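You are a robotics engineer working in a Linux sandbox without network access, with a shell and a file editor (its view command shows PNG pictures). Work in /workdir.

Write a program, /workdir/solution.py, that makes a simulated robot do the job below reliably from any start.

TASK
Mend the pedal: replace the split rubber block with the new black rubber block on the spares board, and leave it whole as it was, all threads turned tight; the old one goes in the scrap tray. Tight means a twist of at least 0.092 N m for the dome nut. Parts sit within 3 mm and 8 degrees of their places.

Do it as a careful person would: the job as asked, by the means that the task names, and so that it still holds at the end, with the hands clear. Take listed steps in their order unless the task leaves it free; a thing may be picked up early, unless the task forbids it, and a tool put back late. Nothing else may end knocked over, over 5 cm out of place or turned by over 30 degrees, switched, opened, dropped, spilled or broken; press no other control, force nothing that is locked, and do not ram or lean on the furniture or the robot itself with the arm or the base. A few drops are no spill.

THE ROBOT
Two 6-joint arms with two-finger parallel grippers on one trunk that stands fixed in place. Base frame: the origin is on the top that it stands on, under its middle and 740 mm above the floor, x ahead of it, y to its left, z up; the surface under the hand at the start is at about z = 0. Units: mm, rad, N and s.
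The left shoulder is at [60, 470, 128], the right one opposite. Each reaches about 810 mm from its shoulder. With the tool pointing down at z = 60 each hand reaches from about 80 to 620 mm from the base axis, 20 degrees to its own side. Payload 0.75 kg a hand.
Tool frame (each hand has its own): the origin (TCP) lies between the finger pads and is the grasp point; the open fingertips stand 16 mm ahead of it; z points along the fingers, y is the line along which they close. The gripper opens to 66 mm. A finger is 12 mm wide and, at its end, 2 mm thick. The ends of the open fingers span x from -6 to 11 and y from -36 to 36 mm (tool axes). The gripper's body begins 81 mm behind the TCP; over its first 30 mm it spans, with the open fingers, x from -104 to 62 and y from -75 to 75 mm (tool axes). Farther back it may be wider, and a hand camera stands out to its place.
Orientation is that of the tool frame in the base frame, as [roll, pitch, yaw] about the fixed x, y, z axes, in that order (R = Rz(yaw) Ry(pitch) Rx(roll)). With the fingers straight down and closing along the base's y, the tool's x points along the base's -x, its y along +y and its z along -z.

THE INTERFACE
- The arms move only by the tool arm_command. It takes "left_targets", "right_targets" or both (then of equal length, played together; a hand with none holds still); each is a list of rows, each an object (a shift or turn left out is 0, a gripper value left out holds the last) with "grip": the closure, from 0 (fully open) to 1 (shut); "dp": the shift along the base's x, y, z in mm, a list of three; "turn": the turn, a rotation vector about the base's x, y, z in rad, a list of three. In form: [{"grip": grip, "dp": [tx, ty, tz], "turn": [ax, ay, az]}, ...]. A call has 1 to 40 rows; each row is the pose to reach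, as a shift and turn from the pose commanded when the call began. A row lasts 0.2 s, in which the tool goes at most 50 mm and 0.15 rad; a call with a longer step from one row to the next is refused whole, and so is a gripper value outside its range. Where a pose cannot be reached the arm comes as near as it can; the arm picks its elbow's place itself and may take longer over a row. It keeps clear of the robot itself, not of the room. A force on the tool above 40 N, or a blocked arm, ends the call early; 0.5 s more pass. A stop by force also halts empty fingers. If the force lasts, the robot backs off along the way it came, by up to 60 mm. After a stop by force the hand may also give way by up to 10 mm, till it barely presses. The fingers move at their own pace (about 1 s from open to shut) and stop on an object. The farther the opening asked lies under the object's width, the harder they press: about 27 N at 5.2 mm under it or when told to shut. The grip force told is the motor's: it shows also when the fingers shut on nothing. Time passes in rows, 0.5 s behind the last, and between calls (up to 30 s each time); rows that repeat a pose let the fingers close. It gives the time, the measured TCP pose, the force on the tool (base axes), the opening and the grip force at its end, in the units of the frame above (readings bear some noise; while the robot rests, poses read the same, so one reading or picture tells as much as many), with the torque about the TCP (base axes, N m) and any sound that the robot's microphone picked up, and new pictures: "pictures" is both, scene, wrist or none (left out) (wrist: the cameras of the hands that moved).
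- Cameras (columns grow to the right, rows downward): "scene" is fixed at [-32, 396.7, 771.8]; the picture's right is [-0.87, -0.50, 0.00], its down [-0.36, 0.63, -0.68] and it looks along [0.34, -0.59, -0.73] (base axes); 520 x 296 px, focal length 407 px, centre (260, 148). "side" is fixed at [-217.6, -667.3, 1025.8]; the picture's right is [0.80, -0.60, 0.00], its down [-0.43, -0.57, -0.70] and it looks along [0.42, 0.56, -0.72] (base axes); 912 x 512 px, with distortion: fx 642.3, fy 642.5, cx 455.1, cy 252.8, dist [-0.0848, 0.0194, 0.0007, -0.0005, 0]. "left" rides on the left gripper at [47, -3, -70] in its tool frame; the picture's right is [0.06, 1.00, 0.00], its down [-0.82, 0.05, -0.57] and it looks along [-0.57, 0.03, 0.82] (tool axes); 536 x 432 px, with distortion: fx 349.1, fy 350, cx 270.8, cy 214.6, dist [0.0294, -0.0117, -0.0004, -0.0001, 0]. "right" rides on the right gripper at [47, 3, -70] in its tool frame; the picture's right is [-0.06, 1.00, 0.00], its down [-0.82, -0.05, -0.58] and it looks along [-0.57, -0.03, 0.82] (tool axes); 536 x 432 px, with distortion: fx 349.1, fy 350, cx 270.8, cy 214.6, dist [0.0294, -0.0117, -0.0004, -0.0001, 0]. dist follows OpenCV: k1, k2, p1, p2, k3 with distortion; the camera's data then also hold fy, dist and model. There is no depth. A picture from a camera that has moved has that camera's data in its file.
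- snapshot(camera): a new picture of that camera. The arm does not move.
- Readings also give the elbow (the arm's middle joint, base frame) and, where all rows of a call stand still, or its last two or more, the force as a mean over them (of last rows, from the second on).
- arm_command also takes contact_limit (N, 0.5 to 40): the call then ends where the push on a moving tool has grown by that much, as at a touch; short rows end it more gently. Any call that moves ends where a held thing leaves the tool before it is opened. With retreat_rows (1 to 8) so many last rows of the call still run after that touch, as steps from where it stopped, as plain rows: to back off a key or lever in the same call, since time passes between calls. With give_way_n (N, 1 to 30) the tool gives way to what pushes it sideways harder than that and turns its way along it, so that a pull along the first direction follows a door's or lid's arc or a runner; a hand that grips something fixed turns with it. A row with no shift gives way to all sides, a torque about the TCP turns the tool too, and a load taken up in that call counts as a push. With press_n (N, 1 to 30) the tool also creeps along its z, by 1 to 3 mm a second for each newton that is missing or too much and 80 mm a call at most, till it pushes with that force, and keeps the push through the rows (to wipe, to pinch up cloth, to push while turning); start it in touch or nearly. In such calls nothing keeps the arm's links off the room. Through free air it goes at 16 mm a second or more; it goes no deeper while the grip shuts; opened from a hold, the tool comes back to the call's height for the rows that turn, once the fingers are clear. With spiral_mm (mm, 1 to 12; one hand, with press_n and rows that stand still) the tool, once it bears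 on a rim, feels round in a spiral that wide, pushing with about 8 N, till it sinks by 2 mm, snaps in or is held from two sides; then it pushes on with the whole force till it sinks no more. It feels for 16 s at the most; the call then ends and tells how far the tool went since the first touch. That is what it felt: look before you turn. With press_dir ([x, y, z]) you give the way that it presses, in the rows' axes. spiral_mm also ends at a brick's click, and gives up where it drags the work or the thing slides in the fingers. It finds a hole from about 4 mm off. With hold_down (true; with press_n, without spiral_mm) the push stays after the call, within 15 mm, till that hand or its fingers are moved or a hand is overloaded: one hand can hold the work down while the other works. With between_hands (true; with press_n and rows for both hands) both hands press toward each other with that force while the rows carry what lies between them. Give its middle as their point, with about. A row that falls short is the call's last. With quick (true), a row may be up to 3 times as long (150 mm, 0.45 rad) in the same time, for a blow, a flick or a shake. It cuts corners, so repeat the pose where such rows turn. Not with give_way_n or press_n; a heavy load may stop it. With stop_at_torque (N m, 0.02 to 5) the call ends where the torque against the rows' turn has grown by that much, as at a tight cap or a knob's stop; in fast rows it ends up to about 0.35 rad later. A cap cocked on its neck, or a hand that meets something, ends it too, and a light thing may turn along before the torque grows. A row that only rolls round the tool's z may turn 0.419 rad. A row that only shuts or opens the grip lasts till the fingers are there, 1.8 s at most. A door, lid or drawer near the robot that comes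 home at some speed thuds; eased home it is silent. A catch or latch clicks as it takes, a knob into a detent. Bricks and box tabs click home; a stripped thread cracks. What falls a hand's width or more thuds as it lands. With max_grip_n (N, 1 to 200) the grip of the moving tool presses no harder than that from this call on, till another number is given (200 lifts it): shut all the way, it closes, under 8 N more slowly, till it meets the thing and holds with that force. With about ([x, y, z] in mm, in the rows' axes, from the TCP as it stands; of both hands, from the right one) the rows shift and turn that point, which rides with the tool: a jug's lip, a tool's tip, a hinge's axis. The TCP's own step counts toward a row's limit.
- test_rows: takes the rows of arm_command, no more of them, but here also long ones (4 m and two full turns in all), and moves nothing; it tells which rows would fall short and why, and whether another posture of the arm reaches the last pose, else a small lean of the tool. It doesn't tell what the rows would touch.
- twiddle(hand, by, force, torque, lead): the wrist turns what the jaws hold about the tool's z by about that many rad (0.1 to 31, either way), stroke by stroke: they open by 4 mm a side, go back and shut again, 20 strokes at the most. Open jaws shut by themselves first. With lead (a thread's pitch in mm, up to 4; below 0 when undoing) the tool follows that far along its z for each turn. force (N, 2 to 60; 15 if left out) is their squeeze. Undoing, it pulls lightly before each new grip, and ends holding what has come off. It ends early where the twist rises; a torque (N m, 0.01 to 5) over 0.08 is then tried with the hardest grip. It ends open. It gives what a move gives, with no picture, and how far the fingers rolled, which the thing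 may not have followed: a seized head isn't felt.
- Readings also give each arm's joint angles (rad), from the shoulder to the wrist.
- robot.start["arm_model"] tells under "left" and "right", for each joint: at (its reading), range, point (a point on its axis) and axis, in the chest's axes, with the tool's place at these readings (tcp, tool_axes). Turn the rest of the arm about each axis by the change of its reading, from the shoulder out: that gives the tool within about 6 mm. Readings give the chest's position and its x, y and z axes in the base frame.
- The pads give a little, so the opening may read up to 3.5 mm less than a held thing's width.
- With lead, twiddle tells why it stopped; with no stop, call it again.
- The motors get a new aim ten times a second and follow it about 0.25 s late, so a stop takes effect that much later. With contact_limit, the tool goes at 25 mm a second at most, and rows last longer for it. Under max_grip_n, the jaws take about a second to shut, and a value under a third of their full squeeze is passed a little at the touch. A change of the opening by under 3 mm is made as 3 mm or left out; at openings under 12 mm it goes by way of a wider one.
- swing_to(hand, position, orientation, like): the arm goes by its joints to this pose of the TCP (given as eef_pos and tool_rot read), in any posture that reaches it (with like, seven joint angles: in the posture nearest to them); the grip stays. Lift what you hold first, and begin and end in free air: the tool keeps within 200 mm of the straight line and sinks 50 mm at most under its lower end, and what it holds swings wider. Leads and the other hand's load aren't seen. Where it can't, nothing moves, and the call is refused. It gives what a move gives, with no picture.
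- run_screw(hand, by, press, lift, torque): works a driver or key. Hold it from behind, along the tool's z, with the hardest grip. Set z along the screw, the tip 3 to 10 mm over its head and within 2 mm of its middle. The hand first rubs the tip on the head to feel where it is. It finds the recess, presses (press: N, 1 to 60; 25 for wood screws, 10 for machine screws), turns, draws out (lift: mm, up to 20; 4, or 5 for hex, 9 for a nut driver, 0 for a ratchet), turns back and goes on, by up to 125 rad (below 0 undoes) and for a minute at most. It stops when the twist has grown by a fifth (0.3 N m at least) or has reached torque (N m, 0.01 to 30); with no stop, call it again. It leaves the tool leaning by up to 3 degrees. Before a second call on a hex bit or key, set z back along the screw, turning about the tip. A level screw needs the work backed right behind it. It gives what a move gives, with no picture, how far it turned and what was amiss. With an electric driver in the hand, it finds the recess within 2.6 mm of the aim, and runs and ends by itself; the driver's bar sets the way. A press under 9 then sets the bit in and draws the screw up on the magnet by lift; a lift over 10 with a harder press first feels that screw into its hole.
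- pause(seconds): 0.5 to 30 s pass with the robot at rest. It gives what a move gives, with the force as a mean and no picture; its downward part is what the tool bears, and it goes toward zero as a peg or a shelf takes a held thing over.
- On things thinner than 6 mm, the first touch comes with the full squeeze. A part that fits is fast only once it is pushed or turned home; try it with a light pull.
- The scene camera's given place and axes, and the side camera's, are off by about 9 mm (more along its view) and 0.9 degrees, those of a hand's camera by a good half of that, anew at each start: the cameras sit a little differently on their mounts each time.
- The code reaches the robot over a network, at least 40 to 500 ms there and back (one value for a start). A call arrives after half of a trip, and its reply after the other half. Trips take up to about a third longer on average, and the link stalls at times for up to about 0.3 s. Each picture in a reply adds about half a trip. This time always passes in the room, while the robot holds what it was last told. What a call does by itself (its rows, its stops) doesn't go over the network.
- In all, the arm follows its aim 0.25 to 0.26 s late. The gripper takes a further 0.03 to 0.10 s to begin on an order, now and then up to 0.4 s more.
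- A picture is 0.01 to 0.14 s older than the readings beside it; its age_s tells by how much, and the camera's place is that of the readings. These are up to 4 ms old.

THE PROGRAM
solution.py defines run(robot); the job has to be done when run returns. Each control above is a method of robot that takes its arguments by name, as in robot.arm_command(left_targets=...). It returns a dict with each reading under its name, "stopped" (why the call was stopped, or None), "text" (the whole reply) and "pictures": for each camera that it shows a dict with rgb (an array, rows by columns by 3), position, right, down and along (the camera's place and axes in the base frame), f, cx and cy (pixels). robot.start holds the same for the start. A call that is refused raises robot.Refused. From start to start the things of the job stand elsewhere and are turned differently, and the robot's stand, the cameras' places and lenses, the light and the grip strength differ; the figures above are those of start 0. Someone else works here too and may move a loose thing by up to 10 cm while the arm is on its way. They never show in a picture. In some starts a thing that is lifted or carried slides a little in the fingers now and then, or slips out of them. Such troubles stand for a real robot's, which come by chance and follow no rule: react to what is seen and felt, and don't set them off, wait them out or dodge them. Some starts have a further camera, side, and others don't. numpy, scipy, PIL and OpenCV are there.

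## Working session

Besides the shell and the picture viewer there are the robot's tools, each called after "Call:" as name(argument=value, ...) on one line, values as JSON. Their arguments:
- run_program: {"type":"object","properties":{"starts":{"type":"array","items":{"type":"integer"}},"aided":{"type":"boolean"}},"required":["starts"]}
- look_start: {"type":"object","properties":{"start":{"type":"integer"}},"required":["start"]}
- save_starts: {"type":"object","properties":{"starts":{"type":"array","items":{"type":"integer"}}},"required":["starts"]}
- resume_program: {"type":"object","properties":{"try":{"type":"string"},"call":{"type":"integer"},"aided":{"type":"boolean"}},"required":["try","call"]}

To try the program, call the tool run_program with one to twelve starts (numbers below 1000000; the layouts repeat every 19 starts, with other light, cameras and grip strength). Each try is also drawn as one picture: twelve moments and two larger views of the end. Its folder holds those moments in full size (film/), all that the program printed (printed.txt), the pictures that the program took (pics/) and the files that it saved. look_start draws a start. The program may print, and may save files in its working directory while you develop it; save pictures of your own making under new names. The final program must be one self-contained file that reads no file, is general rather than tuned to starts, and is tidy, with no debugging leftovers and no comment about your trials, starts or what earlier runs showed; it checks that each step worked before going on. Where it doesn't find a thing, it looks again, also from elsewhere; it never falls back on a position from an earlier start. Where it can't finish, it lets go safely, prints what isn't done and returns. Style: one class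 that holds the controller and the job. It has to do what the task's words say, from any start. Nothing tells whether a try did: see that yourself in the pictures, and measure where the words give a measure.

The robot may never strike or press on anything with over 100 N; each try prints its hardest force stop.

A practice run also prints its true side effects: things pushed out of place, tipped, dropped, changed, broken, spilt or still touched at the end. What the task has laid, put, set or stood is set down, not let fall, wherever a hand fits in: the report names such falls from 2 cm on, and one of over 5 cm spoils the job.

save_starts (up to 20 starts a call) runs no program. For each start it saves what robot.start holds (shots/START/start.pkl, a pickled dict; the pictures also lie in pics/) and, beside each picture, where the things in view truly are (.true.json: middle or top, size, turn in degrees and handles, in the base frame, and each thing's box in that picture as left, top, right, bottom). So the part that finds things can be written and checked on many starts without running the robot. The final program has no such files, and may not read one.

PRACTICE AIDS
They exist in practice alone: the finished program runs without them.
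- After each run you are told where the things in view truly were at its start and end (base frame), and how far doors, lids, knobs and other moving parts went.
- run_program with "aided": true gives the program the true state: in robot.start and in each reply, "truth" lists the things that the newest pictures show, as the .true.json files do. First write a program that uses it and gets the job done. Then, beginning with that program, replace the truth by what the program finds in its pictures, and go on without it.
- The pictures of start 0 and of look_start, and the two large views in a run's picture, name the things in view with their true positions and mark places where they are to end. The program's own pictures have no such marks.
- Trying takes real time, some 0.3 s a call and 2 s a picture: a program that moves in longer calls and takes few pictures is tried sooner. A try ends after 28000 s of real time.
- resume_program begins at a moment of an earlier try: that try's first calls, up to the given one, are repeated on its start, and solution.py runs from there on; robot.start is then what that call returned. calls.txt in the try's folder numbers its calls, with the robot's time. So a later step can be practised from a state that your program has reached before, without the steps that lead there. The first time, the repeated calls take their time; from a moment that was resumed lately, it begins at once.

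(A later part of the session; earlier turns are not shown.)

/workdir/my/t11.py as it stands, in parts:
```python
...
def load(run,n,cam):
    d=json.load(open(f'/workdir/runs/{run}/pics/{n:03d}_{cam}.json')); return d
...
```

Call:
run_program(starts=[7013,7014,7015,7016,7017,7018,7019,7020,7021,7022,7023,7024])

```text
start 7013: the program ran to its end; ended at 954 s after 592 calls; force stops 0; side effects: none; picture: runs/067_start7013/film.png
truly, at the start (base frame, mm): pedal holder middle [347.0, -36.0, 67.0], turned -113.0 degrees; black rubber block middle [360.0, -4.0, 88.0], turned -113.0 degrees; black rubber block middle [226.0, 148.0, 45.0], turned 156.0 degrees; pedal end plate middle [347.0, -36.0, 126.0], turned -113.0 degrees; dome nut middle [360.0, -4.0, 132.0], turned -113.0 degrees; dome nut middle [334.0, -67.0, 132.0], turned -113.0 degrees; split rubber block middle [334.0, -67.0, 88.0], turned -113.0 degrees; scrap tray top [257.0, -227.0, 4.0], turned -101.0 degrees; scrap tray middle [257.0, -227.0, 15.0], turned -101.0 degrees; spares board middle [259.0, 160.0, 16.0], turned -95.0 degrees; pedal leaflet middle [550.0, -23.0, 133.0], turned -90.0 degrees; folded blue shorts middle [361.0, -510.0, 24.0], turned -89.0 degrees; folded blue shorts middle [367.0, -504.0, 8.0], turned -91.0 degrees; folded orange t-shirt middle [359.0, 407.0, 31.0], turned -89.0 degrees
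truly, at the end (base frame, mm): pedal holder middle [347.0, -36.0, 67.0], turned -113.0 degrees; black rubber block middle [360.0, -4.0, 88.0], turned -113.0 degrees; black rubber block middle [334.0, -67.0, 88.0], turned 157.0 degrees; pedal end plate middle [347.0, -36.0, 126.0], turned -113.0 degrees; dome nut middle [360.0, -4.0, 132.0], turned -83.0 degrees; dome nut middle [334.0, -67.0, 132.0], turned -127.0 degrees; split rubber block middle [257.0, -227.0, 37.0], turned -146.0 degrees; scrap tray top [257.0, -227.0, 4.0], turned -101.0 degrees; folded orange t-shirt middle [359.0, 407.0, 31.0], turned -89.0 degrees; folded blue shorts middle [361.0, -510.0, 24.0], turned -89.0 degrees; folded orange t-shirt middle [368.0, 412.0, 10.0], turned -91.0 degrees; folded blue shorts middle [367.0, -504.0, 8.0], turned -91.0 degrees; scrap tray middle [257.0, -227.0, 15.0], turned -101.0 degrees; spares board middle [259.0, 160.0, 16.0], turned -95.0 degrees; orange t-shirt middle [634.0, -405.0, 35.0], its own corners (two of the hem, then the upper outer ends) [[554.0, -400.0, 2.0], [629.0, -382.0, 1.0], [651.0, -503.0, 1.0], [573.0, -332.0, 3.0]], the middle of its top edge [726.0, -457.0, 2.0], 17% lying open; blue shorts middle [622.0, 367.0, 34.0], its own corners (two of the hem, then the upper outer ends) [[573.0, 375.0, 1.0], [580.0, 256.0, 1.0], [687.0, 245.0, 4.0], [713.0, 393.0, 3.0]], the middle of its top edge [642.0, 288.0, 1.0], 18% lying open
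The second dome nut is tight at about 0.23 N m.
The first dome nut is tight at about 0.17 N m.
The pedal is mended.

start 7014: the program ran to its end; ended at 958 s after 543 calls; force stops 0; side effects: none; picture: runs/067_start7014/film.png
truly, at the start (base frame, mm): pedal holder middle [337.0, 12.0, 67.0], turned -89.0 degrees; black rubber block middle [336.0, 46.0, 88.0], turned -89.0 degrees; black rubber block middle [207.0, 70.0, 33.0], turned -92.0 degrees; pedal end plate middle [337.0, 12.0, 126.0], turned -89.0 degrees; dome nut middle [336.0, 46.0, 132.0], turned -89.0 degrees; dome nut middle [337.0, -22.0, 132.0], turned -89.0 degrees; split rubber block middle [337.0, -22.0, 88.0], turned -89.0 degrees; scrap tray top [250.0, -177.0, 4.0], turned -121.0 degrees; scrap tray middle [250.0, -177.0, 15.0], turned -121.0 degrees; spares board middle [248.0, 197.0, 16.0], turned -83.0 degrees; pedal leaflet middle [541.0, 5.0, 133.0], turned -91.0 degrees; folded orange t-shirt middle [360.0, 457.0, 31.0], turned -89.0 degrees; folded orange t-shirt middle [368.0, 462.0, 10.0], turned -91.0 degrees; folded blue shorts middle [361.0, -460.0, 24.0], turned -89.0 degrees; folded blue shorts middle [367.0, -454.0, 8.0], turned -91.0 degrees
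truly, at the end (base frame, mm): pedal holder middle [337.0, 11.0, 67.0], turned -90.0 degrees; black rubber block middle [337.0, 45.0, 88.0], turned -90.0 degrees; black rubber block middle [336.0, -23.0, 88.0], turned -90.0 degrees; pedal end plate middle [336.0, 11.0, 126.0], turned -90.0 degrees; dome nut middle [337.0, 45.0, 132.0], turned 16.0 degrees; dome nut middle [337.0, -23.0, 132.0], turned 146.0 degrees; split rubber block middle [247.0, -178.0, 37.0], turned -166.0 degrees; scrap tray top [250.0, -177.0, 4.0], turned -121.0 degrees; folded blue shorts middle [361.0, -460.0, 24.0], turned -89.0 degrees; folded orange t-shirt middle [360.0, 457.0, 31.0], turned -89.0 degrees; folded blue shorts middle [367.0, -454.0, 8.0], turned -91.0 degrees; folded orange t-shirt middle [368.0, 462.0, 10.0], turned -91.0 degrees; spares board middle [248.0, 197.0, 16.0], turned -83.0 degrees; scrap tray middle [250.0, -177.0, 15.0], turned -121.0 degrees; orange t-shirt middle [634.0, -355.0, 35.0], its own corners (two of the hem, then the upper outer ends) [[553.0, -350.0, 2.0], [629.0, -332.0, 1.0], [650.0, -453.0, 1.0], [573.0, -282.0, 3.0]], the middle of its top edge [726.0, -407.0, 2.0], 17% lying open; blue shorts middle [622.0, 416.0, 34.0], its own corners (two of the hem, then the upper outer ends) [[573.0, 425.0, 1.0], [580.0, 306.0, 1.0], [688.0, 294.0, 4.0], [714.0, 443.0, 3.0]], the middle of its top edge [642.0, 338.0, 1.0], 18% lying open
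The second dome nut is tight at about 0.22 N m.
Trouble: the first dome nut is not where it was.
The first dome nut is tight at about 0.25 N m.
The pedal is mended.

start 7015: the program ran to its end; ended at 953 s after 528 calls; force stops 0; side effects: none; picture: runs/067_start7015/film.png
truly, at the start (base frame, mm): pedal holder middle [243.0, 34.0, 67.0], turned -91.0 degrees; black rubber block middle [243.0, 68.0, 88.0], turned -91.0 degrees; black rubber block middle [364.0, 129.0, 33.0], turned 45.0 degrees; pedal end plate middle [243.0, 34.0, 126.0], turned -91.0 degrees; dome nut middle [243.0, 68.0, 132.0], turned -91.0 degrees; dome nut middle [242.0, 0.0, 132.0], turned -91.0 degrees; split rubber block middle [242.0, 0.0, 88.0], turned -91.0 degrees; scrap tray top [290.0, -138.0, 4.0], turned -80.0 degrees; scrap tray middle [290.0, -138.0, 15.0], turned -80.0 degrees; spares board middle [243.0, 216.0, 16.0], turned -83.0 degrees; pedal leaflet middle [538.0, -8.0, 133.0], turned -82.0 degrees; folded orange t-shirt middle [359.0, 457.0, 31.0], turned -89.0 degrees; folded orange t-shirt middle [368.0, 462.0, 10.0], turned -91.0 degrees
truly, at the end (base frame, mm): pedal holder middle [243.0, 34.0, 67.0], turned -91.0 degrees; black rubber block middle [243.0, 68.0, 88.0], turned -91.0 degrees; black rubber block middle [242.0, 1.0, 88.0], turned 90.0 degrees; pedal end plate middle [243.0, 35.0, 126.0], turned -91.0 degrees; dome nut middle [243.0, 68.0, 132.0], turned -27.0 degrees; dome nut middle [242.0, 0.0, 132.0], turned 148.0 degrees; split rubber block middle [289.0, -140.0, 37.0], turned -125.0 degrees; scrap tray top [291.0, -138.0, 4.0], turned -80.0 degrees; folded orange t-shirt middle [359.0, 457.0, 31.0],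 turned -89.0 degrees; folded blue shorts middle [361.0, -460.0, 24.0], turned -89.0 degrees; folded orange t-shirt middle [368.0, 462.0, 10.0], turned -91.0 degrees; folded blue shorts middle [367.0, -454.0, 8.0], turned -91.0 degrees; spares board middle [243.0, 216.0, 16.0], turned -83.0 degrees; scrap tray middle [291.0, -138.0, 15.0], turned -80.0 degrees; blue shorts middle [622.0, 417.0, 34.0], its own corners (two of the hem, then the upper outer ends) [[573.0, 425.0, 1.0], [580.0, 306.0, 1.0], [687.0, 295.0, 4.0], [713.0, 443.0, 3.0]], the middle of its top edge [642.0, 338.0, 1.0], 18% lying open; orange t-shirt middle [634.0, -355.0, 35.0], its own corners (two of the hem, then the upper outer ends) [[553.0, -350.0, 2.0], [629.0, -332.0, 1.0], [650.0, -453.0, 1.0], [573.0, -282.0, 3.0]], the middle of its top edge [726.0, -407.0, 2.0], 17% lying open
Trouble: the second dome nut is not where it was.
The second dome nut is tight at about 0.28 N m.
The first dome nut is tight at about 0.24 N m.
The pedal is mended.

start 7016: the program ran to its end; ended at 1483 s after 757 calls; force stops 0; side effects: none; picture: runs/067_start7016/film.png
truly, at the start (base frame, mm): pedal holder middle [361.0, 63.0, 67.0], turned -105.0 degrees; black rubber block middle [369.0, 96.0, 88.0], turned -105.0 degrees; black rubber block middle [224.0, 13.0, 33.0], turned 48.0 degrees; pedal end plate middle [361.0, 63.0, 126.0], turned -105.0 degrees; dome nut middle [369.0, 96.0, 132.0], turned -105.0 degrees; dome nut middle [352.0, 30.0, 132.0], turned -105.0 degrees; split rubber block middle [352.0, 30.0, 88.0], turned -105.0 degrees; scrap tray top [293.0, -118.0, 4.0], turned -74.0 degrees; scrap tray middle [293.0, -118.0, 15.0], turned -74.0 degrees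; spares board middle [264.0, 261.0, 16.0], turned -84.0 degrees; pedal leaflet middle [545.0, 76.0, 133.0], turned -89.0 degrees; folded blue shorts middle [361.0, -410.0, 24.0], turned -89.0 degrees; folded blue shorts middle [367.0, -404.0, 8.0], turned -91.0 degrees
truly, at the end (base frame, mm): pedal holder middle [361.0, 63.0, 67.0], turned -105.0 degrees; black rubber block middle [369.0, 96.0, 88.0], turned -105.0 degrees; black rubber block middle [351.0, 29.0, 88.0], turned 166.0 degrees; pedal end plate middle [361.0, 62.0, 126.0], turned -105.0 degrees; dome nut middle [369.0, 96.0, 132.0], turned 139.0 degrees; dome nut middle [266.0, -432.0, 38.0], turned 145.0 degrees; split rubber block middle [287.0, -97.0, 37.0], turned -28.0 degrees; scrap tray top [293.0, -120.0, 4.0], turned -74.0 degrees; folded blue shorts middle [361.0, -410.0, 24.0], turned -89.0 degrees; folded orange t-shirt middle [359.0, 507.0, 31.0], turned -89.0 degrees; folded blue shorts middle [367.0, -404.0, 8.0], turned -91.0 degrees; folded orange t-shirt middle [368.0, 512.0, 10.0], turned -91.0 degrees; spares board middle [264.0, 261.0, 16.0], turned -84.0 degrees; scrap tray middle [293.0, -120.0, 15.0], turned -74.0 degrees; blue shorts middle [622.0, 467.0, 34.0], its own corners (two of the hem, then the upper outer ends) [[573.0, 475.0, 1.0], [580.0, 356.0, 1.0], [687.0, 345.0, 4.0], [713.0, 493.0, 3.0]], the middle of its top edge [642.0, 388.0, 1.0], 18% lying open; orange t-shirt middle [634.0, -305.0, 35.0], its own corners (two of the hem, then the upper outer ends) [[553.0, -300.0, 2.0], [629.0, -282.0, 1.0], [650.0, -403.0, 1.0], [573.0, -232.0, 3.0]], the middle of its top edge [726.0, -357.0, 2.0], 17% lying open
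Trouble: the left arm was stopped: stopped in row 19 (left hand): the held thing left the tool; the commanded pose is now the measured one.
Trouble: something is in the split block's way.
Trouble: the split block is not where it was put.
Trouble: something is in the end plate's way.
The second dome nut is tight at about 0.24 N m.
Trouble: the right arm was stopped: stopped in row 19 (right hand): the held thing left the tool; the commanded pose is now the measured one.
Trouble: the first dome nut is not to be seen.
Trouble: the first dome nut is not to be seen.
Trouble: the first dome nut is not to be seen.
Trouble: the first dome nut is not to be seen.
Trouble: the right hand has no free way.
Trouble: the first dome nut is not to be seen.
Not done: fasten the first nut.

start 7017: the program ran to its end; ended at 1638 s after 630 calls; force stops 0; side effects: none; picture: runs/067_start7017/film.png
truly, at the start (base frame, mm): pedal holder middle [216.0, 8.0, 67.0], turned -81.0 degrees; black rubber block middle [211.0, 42.0, 88.0], turned -81.0 degrees; black rubber block middle [276.0, 128.0, 45.0], turned 3.0 degrees; pedal end plate middle [216.0, 8.0, 126.0], turned -81.0 degrees; dome nut middle [211.0, 42.0, 132.0], turned -81.0 degrees; dome nut middle [221.0, -25.0, 132.0], turned -81.0 degrees; split rubber block middle [221.0, -25.0, 88.0], turned -81.0 degrees; scrap tray top [252.0, -182.0, 4.0], turned -79.0 degrees; scrap tray middle [252.0, -182.0, 15.0], turned -79.0 degrees; spares board middle [258.0, 212.0, 16.0], turned -99.0 degrees; pedal leaflet middle [552.0, 41.0, 133.0], turned -93.0 degrees; folded blue shorts middle [361.0, -460.0, 24.0], turned -89.0 degrees
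truly, at the end (base frame, mm): pedal holder middle [216.0, 8.0, 67.0], turned -81.0 degrees; black rubber block middle [211.0, 42.0, 88.0], turned -81.0 degrees; black rubber block middle [221.0, -26.0, 88.0], turned 9.0 degrees; pedal end plate middle [212.0, -3.0, 103.0], turned 50.0 degrees; dome nut middle [118.0, 178.0, 8.0], turned 135.0 degrees; dome nut middle [98.0, -96.0, 8.0], turned -91.0 degrees; split rubber block middle [254.0, -182.0, 37.0], turned -123.0 degrees; scrap tray top [252.0, -182.0, 4.0], turned -79.0 degrees; folded orange t-shirt middle [360.0, 457.0, 31.0], turned -89.0 degrees; folded blue shorts middle [339.0, -480.0, 24.0], turned -93.0 degrees; folded blue shorts middle [366.0, -455.0, 8.0], turned -92.0 degrees; folded orange t-shirt middle [368.0, 462.0, 10.0], turned -91.0 degrees; spares board middle [258.0, 212.0, 16.0], turned -99.0 degrees; scrap tray middle [252.0, -182.0, 15.0], turned -79.0 degrees; blue shorts middle [622.0, 416.0, 34.0], its own corners (two of the hem, then the upper outer ends) [[573.0, 425.0, 1.0], [580.0, 306.0, 1.0], [688.0, 294.0, 4.0], [714.0, 443.0, 3.0]], the middle of its top edge [642.0, 338.0, 1.0], 18% lying open; orange t-shirt middle [634.0, -355.0, 35.0], its own corners (two of the hem, then the upper outer ends) [[553.0, -350.0, 2.0], [629.0, -332.0, 1.0], [650.0, -453.0, 1.0], [573.0, -282.0, 3.0]], the middle of its top edge [726.0, -407.0, 2.0], 17% lying open
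Trouble: the right arm was stopped: stopped in row 1 (right hand): the held thing left the tool; the commanded pose is now the measured one.
Trouble: the left arm was stopped: stopped in row 4 (left hand): the held thing left the tool; the commanded pose is now the measured one.
Trouble: the end plate is not to be seen.
Trouble: the end plate is not to be seen.
Trouble: the end plate is not to be seen.
Trouble: the pedal is not where it was.
Trouble: the pedal is not where it was.
Trouble: no hand gets at the end plate.
Trouble: no hand gets at the end plate.
Trouble: there is no way to take the end plate to its place.
Trouble: no hand gets at the end plate.
Trouble: no hand gets at the end plate.
Trouble: no hand gets at the end plate.
Trouble: no hand gets at the end plate.
Not done: fit the end plate; fasten the second nut; fasten the first nut.

start 7018: the program ran to its end; ended at 929 s after 503 calls; force stops 0; side effects: none; picture: runs/067_start7018/film.png
truly, at the start (base frame, mm): pedal holder middle [163.0, 112.0, 67.0], turned -67.0 degrees; black rubber block middle [150.0, 143.0, 88.0], turned -67.0 degrees; black rubber block middle [326.0, 92.0, 33.0], turned -75.0 degrees; pedal end plate middle [163.0, 112.0, 126.0], turned -67.0 degrees; dome nut middle [150.0, 143.0, 132.0], turned -67.0 degrees; dome nut middle [177.0, 80.0, 132.0], turned -67.0 degrees; split rubber block middle [177.0, 80.0, 88.0], turned -67.0 degrees; scrap tray top [262.0, -76.0, 4.0], turned -108.0 degrees; folded blue shorts middle [361.0, -360.0, 24.0], turned -89.0 degrees; folded blue shorts middle [367.0, -354.0, 8.0], turned -91.0 degrees; spares board middle [247.0, 327.0, 16.0], turned -93.0 degrees; pedal leaflet middle [525.0, 108.0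, 133.0], turned -74.0 degrees; folded orange t-shirt middle [360.0, 557.0, 31.0], turned -89.0 degrees; folded orange t-shirt middle [368.0, 562.0, 10.0], turned -91.0 degrees
truly, at the end (base frame, mm): pedal holder middle [163.0, 112.0, 67.0], turned -67.0 degrees; black rubber block middle [150.0, 143.0, 88.0], turned -67.0 degrees; black rubber block middle [177.0, 81.0, 88.0], turned -67.0 degrees; pedal end plate middle [164.0, 112.0, 127.0], turned -68.0 degrees; dome nut middle [150.0, 143.0, 132.0], turned 76.0 degrees; dome nut middle [177.0, 80.0, 132.0], turned 68.0 degrees; split rubber block middle [271.0, -51.0, 37.0], turned 27.0 degrees; scrap tray top [262.0, -76.0, 4.0], turned -108.0 degrees; folded blue shorts middle [361.0, -360.0, 24.0], turned -89.0 degrees; spares board middle [247.0, 327.0, 16.0], turned -93.0 degrees; folded blue shorts middle [367.0, -354.0, 8.0], turned -91.0 degrees; folded orange t-shirt middle [360.0, 557.0, 31.0], turned -89.0 degrees; folded orange t-shirt middle [368.0, 562.0, 10.0], turned -91.0 degrees; pedal leaflet middle [525.0, 108.0, 133.0], turned -74.0 degrees; scrap tray middle [262.0, -76.0, 15.0], turned -108.0 degrees; blue shorts middle [622.0, 516.0, 34.0], its own corners (two of the hem, then the upper outer ends) [[573.0, 525.0, 1.0], [580.0, 406.0, 1.0], [688.0, 394.0, 4.0], [714.0, 543.0, 3.0]], the middle of its top edge [642.0, 438.0, 1.0], 18% lying open
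Trouble: the end plate is not where it was.
The second dome nut is tight at about 0.25 N m.
The first dome nut is tight at about 0.24 N m.
The pedal is mended.

start 7019: the program ran to its end; ended at 1012 s after 561 calls; force stops 0; side effects: none; picture: runs/067_start7019/film.png
truly, at the start (base frame, mm): pedal holder middle [341.0, 18.0, 67.0], turned -91.0 degrees; black rubber block middle [342.0, 52.0, 88.0], turned -91.0 degrees; black rubber block middle [266.0, 161.0, 45.0], turned -133.0 degrees; pedal end plate middle [341.0, 18.0, 126.0], turned -91.0 degrees; dome nut middle [342.0, 52.0, 132.0], turned -91.0 degrees; dome nut middle [340.0, -16.0, 132.0], turned -91.0 degrees; split rubber block middle [340.0, -16.0, 88.0], turned -91.0 degrees; scrap tray top [253.0, -176.0, 4.0], turned -105.0 degrees; spares board middle [264.0, 209.0, 16.0], turned -87.0 degrees; scrap tray middle [253.0, -176.0, 15.0], turned -105.0 degrees; pedal leaflet middle [530.0, 22.0, 133.0], turned -94.0 degrees; folded orange t-shirt middle [359.0, 457.0, 31.0], turned -89.0 degrees; folded orange t-shirt middle [368.0, 462.0, 10.0], turned -91.0 degrees
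truly, at the end (base frame, mm): pedal holder middle [342.0, 17.0, 67.0], turned -92.0 degrees; black rubber block middle [343.0, 51.0, 88.0], turned -92.0 degrees; black rubber block middle [341.0, -17.0, 88.0], turned 87.0 degrees; pedal end plate middle [341.0, 16.0, 126.0], turned -91.0 degrees; dome nut middle [343.0, 51.0, 132.0], turned 22.0 degrees; dome nut middle [340.0, -17.0, 132.0], turned -149.0 degrees; split rubber block middle [250.0, -175.0, 37.0], turned 31.0 degrees; scrap tray top [253.0, -176.0, 4.0], turned -105.0 degrees; folded orange t-shirt middle [359.0, 457.0, 31.0], turned -89.0 degrees; folded blue shorts middle [361.0, -460.0, 24.0], turned -89.0 degrees; folded blue shorts middle [367.0, -454.0, 8.0], turned -91.0 degrees; folded orange t-shirt middle [368.0, 462.0, 10.0], turned -91.0 degrees; spares board middle [264.0, 209.0, 16.0], turned -87.0 degrees; scrap tray middle [253.0, -176.0, 15.0], turned -105.0 degrees; blue shorts middle [622.0, 417.0, 34.0], its own corners (two of the hem, then the upper outer ends) [[573.0, 425.0, 1.0], [580.0, 306.0, 1.0], [687.0, 295.0, 4.0], [713.0, 443.0, 3.0]], the middle of its top edge [642.0, 338.0, 1.0], 18% lying open; orange t-shirt middle [634.0, -355.0, 35.0], its own corners (two of the hem, then the upper outer ends) [[553.0, -350.0, 2.0], [629.0, -332.0, 1.0], [650.0, -453.0, 1.0], [573.0, -282.0, 3.0]], the middle of its top edge [726.0, -407.0, 2.0], 17% lying open
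Trouble: the end plate is not where it was.
The second dome nut is tight at about 0.24 N m.
The first dome nut is tight at about 0.20 N m.
The pedal is mended.

start 7020: the program ran to its end; ended at 1124 s after 571 calls; force stops 0; side effects: none; picture: runs/067_start7020/film.png
truly, at the start (base frame, mm): pedal holder middle [261.0, 62.0, 67.0], turned -103.0 degrees; black rubber block middle [269.0, 95.0, 88.0], turned -103.0 degrees; black rubber block middle [331.0, 283.0, 33.0], turned -12.0 degrees; pedal end plate middle [261.0, 62.0, 126.0], turned -103.0 degrees; dome nut middle [269.0, 95.0, 132.0], turned -103.0 degrees; dome nut middle [254.0, 29.0, 132.0], turned -103.0 degrees; split rubber block middle [254.0, 29.0, 88.0], turned -103.0 degrees; scrap tray top [226.0, -122.0, 4.0], turned -73.0 degrees; pedal leaflet middle [494.0, 109.0, 133.0], turned -89.0 degrees; spares board middle [208.0, 262.0, 16.0], turned -92.0 degrees; folded blue shorts middle [311.0, -410.0, 24.0], turned -89.0 degrees; folded blue shorts middle [317.0, -404.0, 8.0], turned -91.0 degrees; folded orange t-shirt middle [310.0, 507.0, 31.0], turned -89.0 degrees; folded orange t-shirt middle [318.0, 512.0, 10.0], turned -91.0 degrees; blue shorts middle [572.0, 466.0, 34.0], its own corners (two of the hem, then the upper outer ends) [[523.0, 475.0, 1.0], [530.0, 356.0, 1.0], [638.0, 344.0, 4.0], [664.0, 493.0, 3.0]], the middle of its top edge [592.0, 388.0, 1.0], 18% lying open; orange t-shirt middle [584.0, -305.0, 35.0], its own corners (two of the hem, then the upper outer ends) [[503.0, -300.0, 2.0], [579.0, -282.0, 1.0], [600.0, -403.0, 1.0], [523.0, -232.0, 3.0]], the middle of its top edge [676.0, -357.0, 2.0], 17% lying open
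truly, at the end (base frame, mm): pedal holder middle [261.0, 62.0, 67.0], turned -103.0 degrees; black rubber block middle [269.0, 95.0, 88.0], turned -103.0 degrees; black rubber block middle [253.0, 29.0, 88.0], turned -14.0 degrees; pedal end plate middle [261.0, 62.0, 126.0], turned -103.0 degrees; dome nut middle [269.0, 95.0, 132.0], turned 83.0 degrees; dome nut middle [254.0, 29.0, 132.0], turned -105.0 degrees; split rubber block middle [217.0, -98.0, 37.0], turned -28.0 degrees; scrap tray top [226.0, -122.0, 4.0], turned -73.0 degrees; folded blue shorts middle [311.0, -410.0, 24.0], turned -89.0 degrees; folded orange t-shirt middle [310.0, 507.0, 31.0], turned -89.0 degrees; folded blue shorts middle [317.0, -404.0, 8.0], turned -91.0 degrees; folded orange t-shirt middle [318.0, 512.0, 10.0], turned -91.0 degrees; spares board middle [208.0, 262.0, 16.0], turned -92.0 degrees; blue shorts middle [572.0, 466.0, 34.0], its own corners (two of the hem, then the upper outer ends) [[523.0, 475.0, 1.0], [530.0, 356.0, 1.0], [638.0, 344.0, 4.0], [664.0, 493.0, 3.0]], the middle of its top edge [592.0, 388.0, 1.0], 18% lying open; scrap tray middle [226.0, -122.0, 15.0], turned -73.0 degrees; orange t-shirt middle [584.0, -305.0, 35.0], its own corners (two of the hem, then the upper outer ends) [[503.0, -300.0, 2.0], [579.0, -282.0, 1.0], [600.0, -403.0, 1.0], [523.0, -232.0, 3.0]], the middle of its top edge [676.0, -357.0, 2.0], 17% lying open
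The second dome nut is tight at about 0.24 N m.
The first dome nut is tight at about 0.31 N m.
The pedal is mended.

start 7021: the program ran to its end; ended at 1264 s after 664 calls; force stops 1, the hardest at 40 N; side effects: none; picture: runs/067_start7021/film.png
truly, at the start (base frame, mm): pedal holder middle [165.0, 61.0, 67.0], turned -79.0 degrees; black rubber block middle [159.0, 95.0, 88.0], turned -79.0 degrees; black rubber block middle [108.0, 241.0, 12.0], turned 179.0 degrees; pedal end plate middle [165.0, 61.0, 126.0], turned -79.0 degrees; dome nut middle [159.0, 95.0, 132.0], turned -79.0 degrees; dome nut middle [172.0, 28.0, 132.0], turned -79.0 degrees; split rubber block middle [172.0, 28.0, 88.0], turned -79.0 degrees; scrap tray top [229.0, -129.0, 4.0], turned -77.0 degrees; spares board middle [232.0, 257.0, 16.0], turned -100.0 degrees; folded blue shorts middle [311.0, -410.0, 24.0], turned -89.0 degrees; folded blue shorts middle [317.0, -404.0, 8.0], turned -91.0 degrees; folded orange t-shirt middle [310.0, 507.0, 31.0], turned -89.0 degrees; pedal leaflet middle [487.0, 69.0, 133.0], turned -83.0 degrees; folded orange t-shirt middle [318.0, 512.0, 10.0], turned -91.0 degrees; blue shorts middle [572.0, 466.0, 34.0], its own corners (two of the hem, then the upper outer ends) [[523.0, 475.0, 1.0], [530.0, 356.0, 1.0], [638.0, 344.0, 4.0], [664.0, 493.0, 3.0]], the middle of its top edge [592.0, 388.0, 1.0], 18% lying open; orange t-shirt middle [584.0, -305.0, 35.0], its own corners (two of the hem, then the upper outer ends) [[503.0, -300.0, 2.0], [579.0, -282.0, 1.0], [600.0, -403.0, 1.0], [523.0, -232.0, 3.0]], the middle of its top edge [676.0, -357.0, 2.0], 17% lying open
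truly, at the end (base frame, mm): pedal holder middle [165.0, 62.0, 67.0], turned -79.0 degrees; black rubber block middle [159.0, 95.0, 88.0], turned -79.0 degrees; black rubber block middle [171.0, 28.0, 88.0], turned 10.0 degrees; pedal end plate middle [165.0, 62.0, 126.0], turned -80.0 degrees; dome nut middle [159.0, 95.0, 132.0], turned 90.0 degrees; dome nut middle [171.0, 28.0, 132.0], turned 151.0 degrees; split rubber block middle [227.0, -128.0, 37.0], turned -122.0 degrees; scrap tray top [229.0, -129.0, 4.0], turned -77.0 degrees; folded blue shorts middle [311.0, -410.0, 24.0], turned -89.0 degrees; folded orange t-shirt middle [310.0, 507.0, 31.0], turned -89.0 degrees; folded blue shorts middle [317.0, -404.0, 8.0], turned -91.0 degrees; folded orange t-shirt middle [318.0, 512.0, 10.0], turned -91.0 degrees; spares board middle [232.0, 257.0, 16.0], turned -100.0 degrees; blue shorts middle [572.0, 466.0, 34.0], its own corners (two of the hem, then the upper outer ends) [[523.0, 475.0, 1.0], [530.0, 356.0, 1.0], [638.0, 344.0, 4.0], [664.0, 493.0, 3.0]], the middle of its top edge [592.0, 388.0, 1.0], 18% lying open; scrap tray middle [229.0, -129.0, 15.0], turned -77.0 degrees; orange t-shirt middle [584.0, -305.0, 35.0], its own corners (two of the hem, then the upper outer ends) [[503.0, -300.0, 2.0], [579.0, -282.0, 1.0], [600.0, -403.0, 1.0], [523.0, -232.0, 3.0]], the middle of its top edge [676.0, -357.0, 2.0], 17% lying open
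The second dome nut is tight at about 0.22 N m.
Trouble: the first dome nut is not where it was put.
The first dome nut is tight at about 0.17 N m.
The pedal is mended.

start 7022: the program ran to its end; ended at 937 s after 545 calls; force stops 0; side effects: none; picture: runs/067_start7022/film.png
truly, at the start (base frame, mm): pedal holder middle [131.0, 74.0, 67.0], turned -76.0 degrees; black rubber block middle [122.0, 107.0, 88.0], turned -76.0 degrees; black rubber block middle [224.0, 114.0, 12.0], turned -12.0 degrees; pedal end plate middle [131.0, 74.0, 126.0], turned -76.0 degrees; dome nut middle [122.0, 107.0, 132.0], turned -76.0 degrees; dome nut middle [139.0, 41.0, 132.0], turned -76.0 degrees; split rubber block middle [139.0, 41.0, 88.0], turned -76.0 degrees; scrap tray top [219.0, -108.0, 4.0], turned -76.0 degrees; spares board middle [246.0, 258.0, 16.0], turned -91.0 degrees; pedal leaflet middle [475.0, 98.0, 133.0], turned -94.0 degrees; folded blue shorts middle [311.0, -410.0, 24.0], turned -89.0 degrees; folded blue shorts middle [317.0, -404.0, 8.0], turned -91.0 degrees; folded orange t-shirt middle [310.0, 507.0, 31.0], turned -89.0 degrees; folded orange t-shirt middle [318.0, 512.0, 10.0], turned -91.0 degrees; blue shorts middle [572.0, 466.0, 34.0], its own corners (two of the hem, then the upper outer ends) [[523.0, 475.0, 1.0], [530.0, 356.0, 1.0], [638.0, 344.0, 4.0], [664.0, 493.0, 3.0]], the middle of its top edge [592.0, 388.0, 1.0], 18% lying open; orange t-shirt middle [584.0, -305.0, 35.0], its own corners (two of the hem, then the upper outer ends) [[503.0, -300.0, 2.0], [579.0, -282.0, 1.0], [600.0, -403.0, 1.0], [523.0, -232.0, 3.0]], the middle of its top edge [676.0, -357.0, 2.0], 17% lying open
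truly, at the end (base frame, mm): pedal holder middle [131.0, 74.0, 67.0], turned -76.0 degrees; black rubber block middle [122.0, 107.0, 88.0], turned -76.0 degrees; black rubber block middle [139.0, 42.0, 88.0], turned 104.0 degrees; pedal end plate middle [131.0, 75.0, 126.0], turned -76.0 degrees; dome nut middle [122.0, 107.0, 132.0], turned 178.0 degrees; dome nut middle [139.0, 41.0, 132.0], turned 87.0 degrees; split rubber block middle [216.0, -110.0, 37.0], turned -121.0 degrees; scrap tray top [219.0, -108.0, 4.0], turned -76.0 degrees; folded blue shorts middle [311.0, -410.0, 24.0], turned -89.0 degrees; folded orange t-shirt middle [310.0, 507.0, 31.0], turned -89.0 degrees; folded blue shorts middle [317.0, -404.0, 8.0], turned -91.0 degrees; folded orange t-shirt middle [318.0, 512.0, 10.0], turned -91.0 degrees; spares board middle [246.0, 258.0, 16.0], turned -91.0 degrees; blue shorts middle [572.0, 466.0, 34.0], its own corners (two of the hem, then the upper outer ends) [[523.0, 475.0, 1.0], [530.0, 356.0, 1.0], [638.0, 344.0, 4.0], [664.0, 493.0, 3.0]], the middle of its top edge [592.0, 388.0, 1.0], 18% lying open; orange t-shirt middle [584.0, -305.0, 35.0], its own corners (two of the hem, then the upper outer ends) [[503.0, -300.0, 2.0], [579.0, -282.0, 1.0], [600.0, -403.0, 1.0], [523.0, -232.0, 3.0]], the middle of its top edge [676.0, -357.0, 2.0], 17% lying open; pedal leaflet middle [475.0, 98.0, 133.0], turned -94.0 degrees
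The second dome nut is tight at about 0.17 N m.
The first dome nut is tight at about 0.25 N m.
The pedal is mended.

start 7023: the program ran to its end; ended at 1064 s after 507 calls; force stops 0; side effects: none; picture: runs/067_start7023/film.png
truly, at the start (base frame, mm): pedal holder middle [334.0, 29.0, 67.0], turned -84.0 degrees; black rubber block middle [330.0, 63.0, 88.0], turned -84.0 degrees; black rubber block middle [213.0, -25.0, 33.0], turned -57.0 degrees; pedal end plate middle [334.0, 29.0, 126.0], turned -84.0 degrees; dome nut middle [330.0, 63.0, 132.0], turned -84.0 degrees; dome nut middle [338.0, -5.0, 132.0], turned -84.0 degrees; split rubber block middle [338.0, -5.0, 88.0], turned -84.0 degrees; scrap tray top [267.0, -164.0, 4.0], turned -108.0 degrees; scrap tray middle [267.0, -164.0, 15.0], turned -108.0 degrees; spares board middle [271.0, 228.0, 16.0], turned -91.0 degrees; pedal leaflet middle [538.0, 46.0, 133.0], turned -92.0 degrees; folded blue shorts middle [361.0, -460.0, 24.0], turned -89.0 degrees; folded blue shorts middle [367.0, -454.0, 8.0], turned -91.0 degrees; folded orange t-shirt middle [359.0, 457.0, 31.0], turned -89.0 degrees; orange t-shirt middle [634.0, -355.0, 35.0], its own corners (two of the hem, then the upper outer ends) [[553.0, -350.0, 2.0], [629.0, -332.0, 1.0], [650.0, -453.0, 1.0], [573.0, -282.0, 3.0]], the middle of its top edge [726.0, -407.0, 2.0], 17% lying open
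truly, at the end (base frame, mm): pedal holder middle [334.0, 29.0, 67.0], turned -84.0 degrees; black rubber block middle [330.0, 63.0, 88.0], turned -84.0 degrees; black rubber block middle [337.0, -4.0, 88.0], turned 96.0 degrees; pedal end plate middle [334.0, 29.0, 126.0], turned -82.0 degrees; dome nut middle [330.0, 63.0, 132.0], turned 43.0 degrees; dome nut middle [338.0, -5.0, 132.0], turned 54.0 degrees; split rubber block middle [267.0, -164.0, 37.0], turned 28.0 degrees; scrap tray top [267.0, -164.0, 4.0], turned -108.0 degrees; folded orange t-shirt middle [359.0, 457.0, 31.0], turned -89.0 degrees; folded blue shorts middle [361.0, -460.0, 24.0], turned -89.0 degrees; folded blue shorts middle [367.0, -454.0, 8.0], turned -91.0 degrees; folded orange t-shirt middle [368.0, 462.0, 10.0], turned -91.0 degrees; spares board middle [271.0, 228.0, 16.0], turned -91.0 degrees; scrap tray middle [267.0, -164.0, 15.0], turned -108.0 degrees; blue shorts middle [622.0, 417.0, 34.0], its own corners (two of the hem, then the upper outer ends) [[573.0, 425.0, 1.0], [580.0, 306.0, 1.0], [687.0, 295.0, 4.0], [713.0, 443.0, 3.0]], the middle of its top edge [642.0, 338.0, 1.0], 18% lying open; orange t-shirt middle [634.0, -355.0, 35.0], its own corners (two of the hem, then the upper outer ends) [[553.0, -350.0, 2.0], [629.0, -332.0, 1.0], [650.0, -453.0, 1.0], [573.0, -282.0, 3.0]], the middle of its top edge [726.0, -407.0, 2.0], 17% lying open
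The second dome nut is tight at about 0.16 N m.
The first dome nut is tight at about 0.17 N m.
The pedal is mended.

start 7024: the program ran to its end; ended at 982 s after 546 calls; force stops 0; side effects: none; picture: runs/067_start7024/film.png
truly, at the start (base frame, mm): pedal holder middle [315.0, 21.0, 67.0], turned -84.0 degrees; black rubber block middle [312.0, 55.0, 88.0], turned -84.0 degrees; black rubber block middle [218.0, 219.0, 45.0], turned 158.0 degrees; pedal end plate middle [315.0, 21.0, 126.0], turned -84.0 degrees; dome nut middle [312.0, 55.0, 132.0], turned -84.0 degrees; dome nut middle [318.0, -12.0, 132.0], turned -84.0 degrees; split rubber block middle [318.0, -12.0, 88.0], turned -84.0 degrees; scrap tray top [267.0, -178.0, 4.0], turned -108.0 degrees; scrap tray middle [267.0, -178.0, 15.0], turned -108.0 degrees; spares board middle [267.0, 214.0, 16.0], turned -88.0 degrees; pedal leaflet middle [544.0, 11.0, 133.0], turned -104.0 degrees; folded blue shorts middle [361.0, -460.0, 24.0], turned -89.0 degrees; folded blue shorts middle [367.0, -454.0, 8.0], turned -91.0 degrees; folded orange t-shirt middle [359.0, 457.0, 31.0], turned -89.0 degrees
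truly, at the end (base frame, mm): pedal holder middle [315.0, 22.0, 67.0], turned -84.0 degrees; black rubber block middle [312.0, 55.0, 88.0], turned -84.0 degrees; black rubber block middle [318.0, -13.0, 88.0], turned 7.0 degrees; pedal end plate middle [315.0, 22.0, 126.0], turned -84.0 degrees; dome nut middle [312.0, 55.0, 132.0], turned 163.0 degrees; dome nut middle [318.0, -12.0, 132.0], turned 103.0 degrees; split rubber block middle [265.0, -181.0, 37.0], turned -153.0 degrees; scrap tray top [267.0, -178.0, 4.0], turned -108.0 degrees; folded orange t-shirt middle [359.0, 457.0, 31.0], turned -89.0 degrees; folded blue shorts middle [361.0, -460.0, 24.0], turned -89.0 degrees; folded blue shorts middle [367.0, -454.0, 8.0], turned -91.0 degrees; folded orange t-shirt middle [368.0, 462.0, 10.0], turned -91.0 degrees; spares board middle [267.0, 214.0, 16.0], turned -88.0 degrees; scrap tray middle [267.0, -178.0, 15.0], turned -108.0 degrees; blue shorts middle [622.0, 417.0, 34.0], its own corners (two of the hem, then the upper outer ends) [[573.0, 425.0, 1.0], [580.0, 306.0, 1.0], [687.0, 295.0, 4.0], [713.0, 443.0, 3.0]], the middle of its top edge [642.0, 338.0, 1.0], 18% lying open; orange t-shirt middle [634.0, -355.0, 35.0], its own corners (two of the hem, then the upper outer ends) [[553.0, -350.0, 2.0], [629.0, -332.0, 1.0], [650.0, -453.0, 1.0], [573.0, -282.0, 3.0]], the middle of its top edge [726.0, -407.0, 2.0], 17% lying open
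Trouble: the left arm was stopped: stopped in row 23 (left hand): the held thing left the tool; the commanded pose is now the measured one.
The second dome nut is tight at about 0.16 N m.
The first dome nut is tight at about 0.22 N m.
The pedal is mended.
```

```bash
cd /workdir/my; cp final.py old/final_067.py; cat > mm.py <<'E'
import cv2,glob,numpy as np,sys,json
d=glob.glob('/workdir/runs/'+sys.argv[1]+'*')[0]
fs=sorted(glob.glob(d+'/pics/*.png'),key=lambda f:int(f.split('/')[-1].split('_')[0]))
a,b,s=map(int,sys.argv[2:5])
fs=[f for f in fs if a<=int(f.split('/')[-1].split('_')[0])<=b][::s][:36]
ims=[]
for f in fs:
    p=json.load(open(f[:-3]+'json'))['position']
    im=cv2.resize(cv2.imread(f),(268,216),interpolation=cv2.INTER_AREA); im=(255*(im/255.)**.8).astype(np.uint8); cv2.putText(im,f.split('/')[-1][:-4]+' %d %d %d'%tuple(p),(3,14),0,.45,(0,255,255),1); ims.append(im)
while len(ims)%6: ims.append(ims[0]*0)
cv2.imwrite('/workdir/my/'+(sys.argv[5] if len(sys.argv)>5 else 'z1.png'),np.vstack([np.hstack(ims[i:i+6]) for i in range(0,len(ims),6)]))
E
ls ../runs/067_start7016/pics | grep png | sort -n | tr '\n' ' '; echo; grep -n pause ../runs/067_start7016/calls.txt | tr '\n' ';'; echo; ls ../runs/067_start7017/pics | grep png | sort -n | tr '\n' ' '; echo;  grep -n pause ../runs/067_start7017/calls.txt| tr '\n' ';'
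```

```text
000_left.png 000_right.png 000_scene.png 000_side.png 006_left.png 008_left.png 010_left.png 013_left.png 018_right.png 021_right.png 023_right.png 026_right.png 030_left.png 033_left.png 035_left.png 038_left.png 040_left.png 043_left.png 045_left.png 048_left.png 052_right.png 056_right.png 059_right.png 061_right.png 064_right.png 066_right.png 069_right.png 071_right.png 076_right.png 080_left.png 084_left.png 088_left.png 148_left.png 150_left.png 154_left.png 156_left.png 158_left.png 160_left.png 165_right.png 167_right.png 169_right.png 171_right.png 175_left.png 177_left.png 182_left.png 184_left.png 231_left.png 233_left.png 240_left.png 244_left.png 247_left.png 252_left.png 258_left.png 263_left.png 267_left.png 270_right.png 276_left.png 279_left.png 284_left.png 294_left.png 299_left.png 309_right.png 311_right.png 321_left.png 326_left.png 330_left.png 338_left.png 342_right.png 344_right.png 347_left.png 351_left.png 353_left.png 358_left.png 364_left.png 367_left.png 372_left.png 377_left.png 382_left.png 391_left.png 393_left.png 395_left.png 398_left.png 400_left.png 406_left.png 411_left.png 418_left.png 423_left.png 428_left.png 440_right.png 445_left.png 450_left.png 456_left.png 461_left.png 466_left.png 468_left.png 470_left.png 473_left.png 475_left.png 480_left.png 485_left.png 491_left.png 498_left.png 503_left.png 508_left.png 510_left.png 517_left.png 523_left.png 527_left.png 532_left.png 537_left.png 540_left.png 595_left.png 597_left.png 603_right.png 605_right.png 609_right.png 621_left.png 624_right.png 629_left.png 631_left.png 633_left.png 635_left.png 639_right.png 641_right.png 643_right.png 645_right.png 648_left.png 650_left.png 653_right.png 663_left.png 666_right.png 670_left.png 672_left.png 674_left.png 676_left.png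 680_right.png 682_right.png 684_right.png 687_right.png 690_left.png 692_left.png 694_left.png 702_left.png 705_right.png 709_left.png 711_left.png 713_left.png 715_left.png 720_right.png 722_right.png 724_right.png 726_right.png 729_left.png 737_left.png 740_right.png 744_left.png 746_left.png 748_left.png 750_left.png 755_right.png 757_right.png 759_right.png 761_right.png 764_left.png 766_left.png 774_left.png 777_right.png 786_left.png 790_right.png 794_left.png 796_left.png 798_left.png 800_left.png 804_right.png 806_right.png 808_right.png 810_right.png 813_left.png 815_left.png 
113:113 256.7 s pause;261:261 532.8 s pause;289:289 587.8 s pause;386:386 755.7 s pause;561:561 1061.2 s pause;600:600 1149.8 s pause;639:639 1232.6 s pause;673:673 1303.5 s pause;709:709 1376.1 s pause;720:720 1400.5 s pause;
000_left.png 000_right.png 000_scene.png 000_side.png 006_left.png 009_left.png 011_left.png 014_left.png 019_right.png 022_right.png 024_right.png 027_right.png 032_left.png 035_left.png 037_left.png 040_left.png 042_left.png 045_left.png 047_left.png 050_left.png 055_right.png 058_right.png 060_right.png 063_right.png 066_right.png 068_right.png 071_right.png 073_right.png 077_right.png 081_left.png 086_right.png 089_right.png 152_left.png 155_right.png 158_right.png 165_left.png 167_left.png 209_left.png 211_left.png 217_left.png 221_left.png 225_left.png 230_left.png 242_left.png 244_left.png 246_left.png 249_left.png 252_left.png 254_left.png 256_left.png 260_right.png 262_right.png 264_right.png 266_right.png 269_right.png 278_left.png 280_left.png 282_left.png 286_left.png 288_left.png 290_left.png 292_left.png 296_right.png 298_right.png 300_right.png 302_right.png 305_right.png 307_right.png 309_right.png 319_left.png 321_left.png 323_left.png 325_left.png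 328_left.png 331_left.png 333_left.png 335_left.png 339_right.png 341_right.png 343_right.png 345_right.png 349_right.png 352_left.png 355_right.png 365_left.png 367_left.png 369_left.png 372_left.png 374_left.png 376_left.png 378_left.png 383_right.png 385_right.png 387_right.png 389_right.png 392_left.png 396_right.png 399_right.png 401_right.png 403_right.png 409_right.png 411_right.png 415_right.png 424_left.png 427_right.png 431_right.png 435_right.png 440_right.png 449_left.png 452_right.png 454_right.png 459_right.png 462_right.png 464_right.png 469_right.png 474_right.png 480_right.png 483_left.png 486_left.png 488_left.png 494_left.png 499_left.png 504_left.png 506_left.png 512_left.png 515_right.png 517_right.png 527_left.png 530_right.png 532_right.png 541_left.png 545_right.png 547_right.png 551_right.png 554_right.png 563_right.png 565_right.png 569_right.png 572_right.png 581_right.png 583_right.png 587_right.png 590_right.png 598_right.png 600_right.png 605_right.png 608_right.png 614_right.png 616_right.png 620_right.png 623_right.png 640_left.png 643_right.png 645_right.png 654_left.png 657_right.png 659_right.png 669_left.png 672_right.png 674_right.png 683_left.png 686_right.png 689_right.png 
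113:113 312.5 s pause;196:196 511.3 s pause;229:229 583.5 s pause;267:267 675.8 s pause;310:310 811.2 s pause;366:366 971.8 s pause;390:390 1023.5 s pause;465:465 1182.5 s pause;479:479 1225.6 s pause;574:574 1452.7 s pause;588:588 1501.0 s pause;602:602 1546.2 s pause;616:616 1590.1 s pause;
```

View /workdir/runs/067_start7017/film.png

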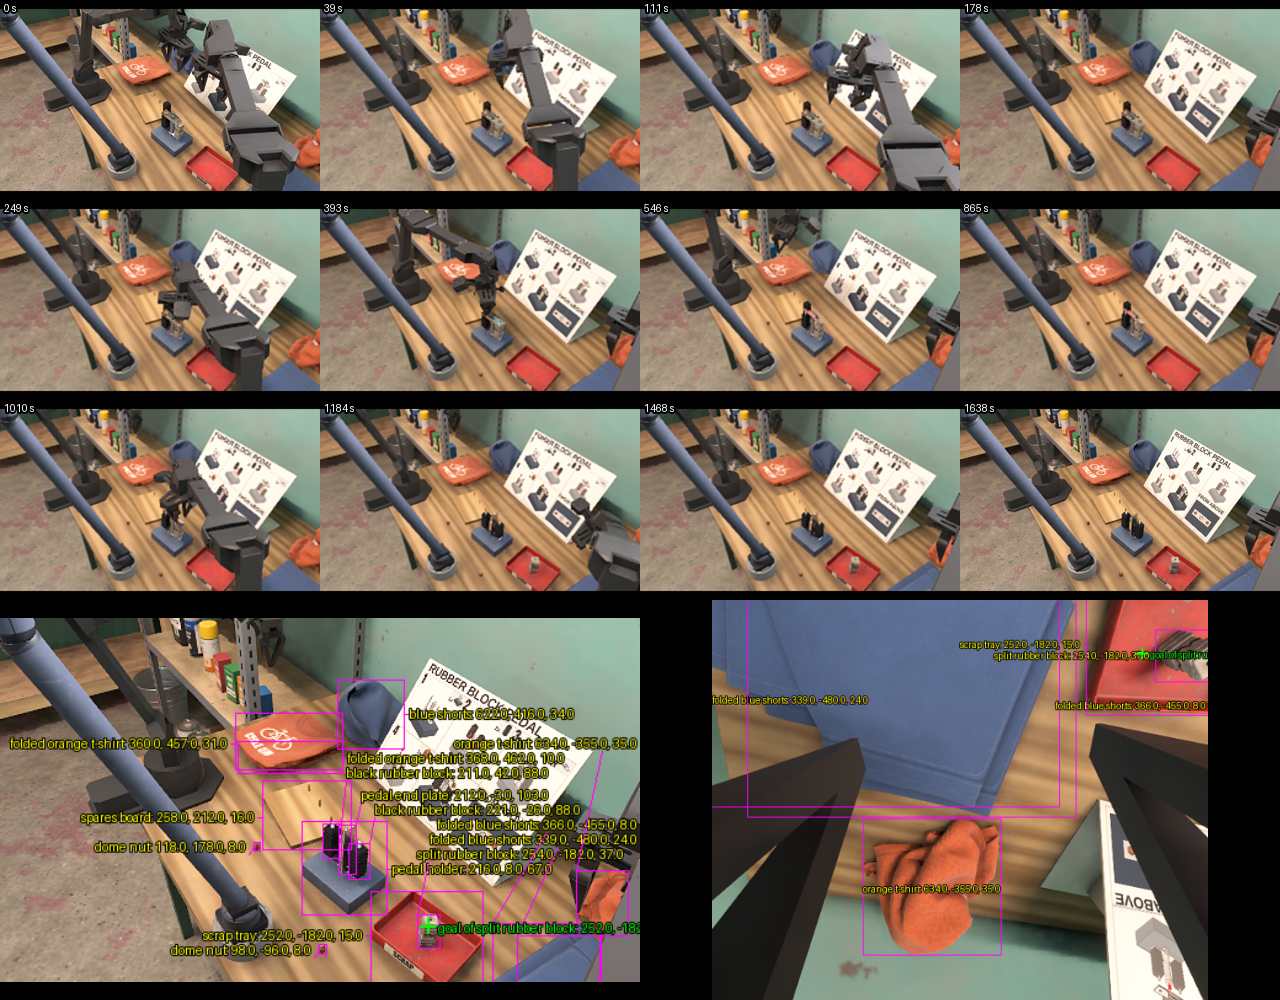

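```bash
cd /workdir/my; python mm.py 067_start7017 221 330 1; python mm.py 067_start7017 345 520 2 z2.png
```

```text
(no output)
```

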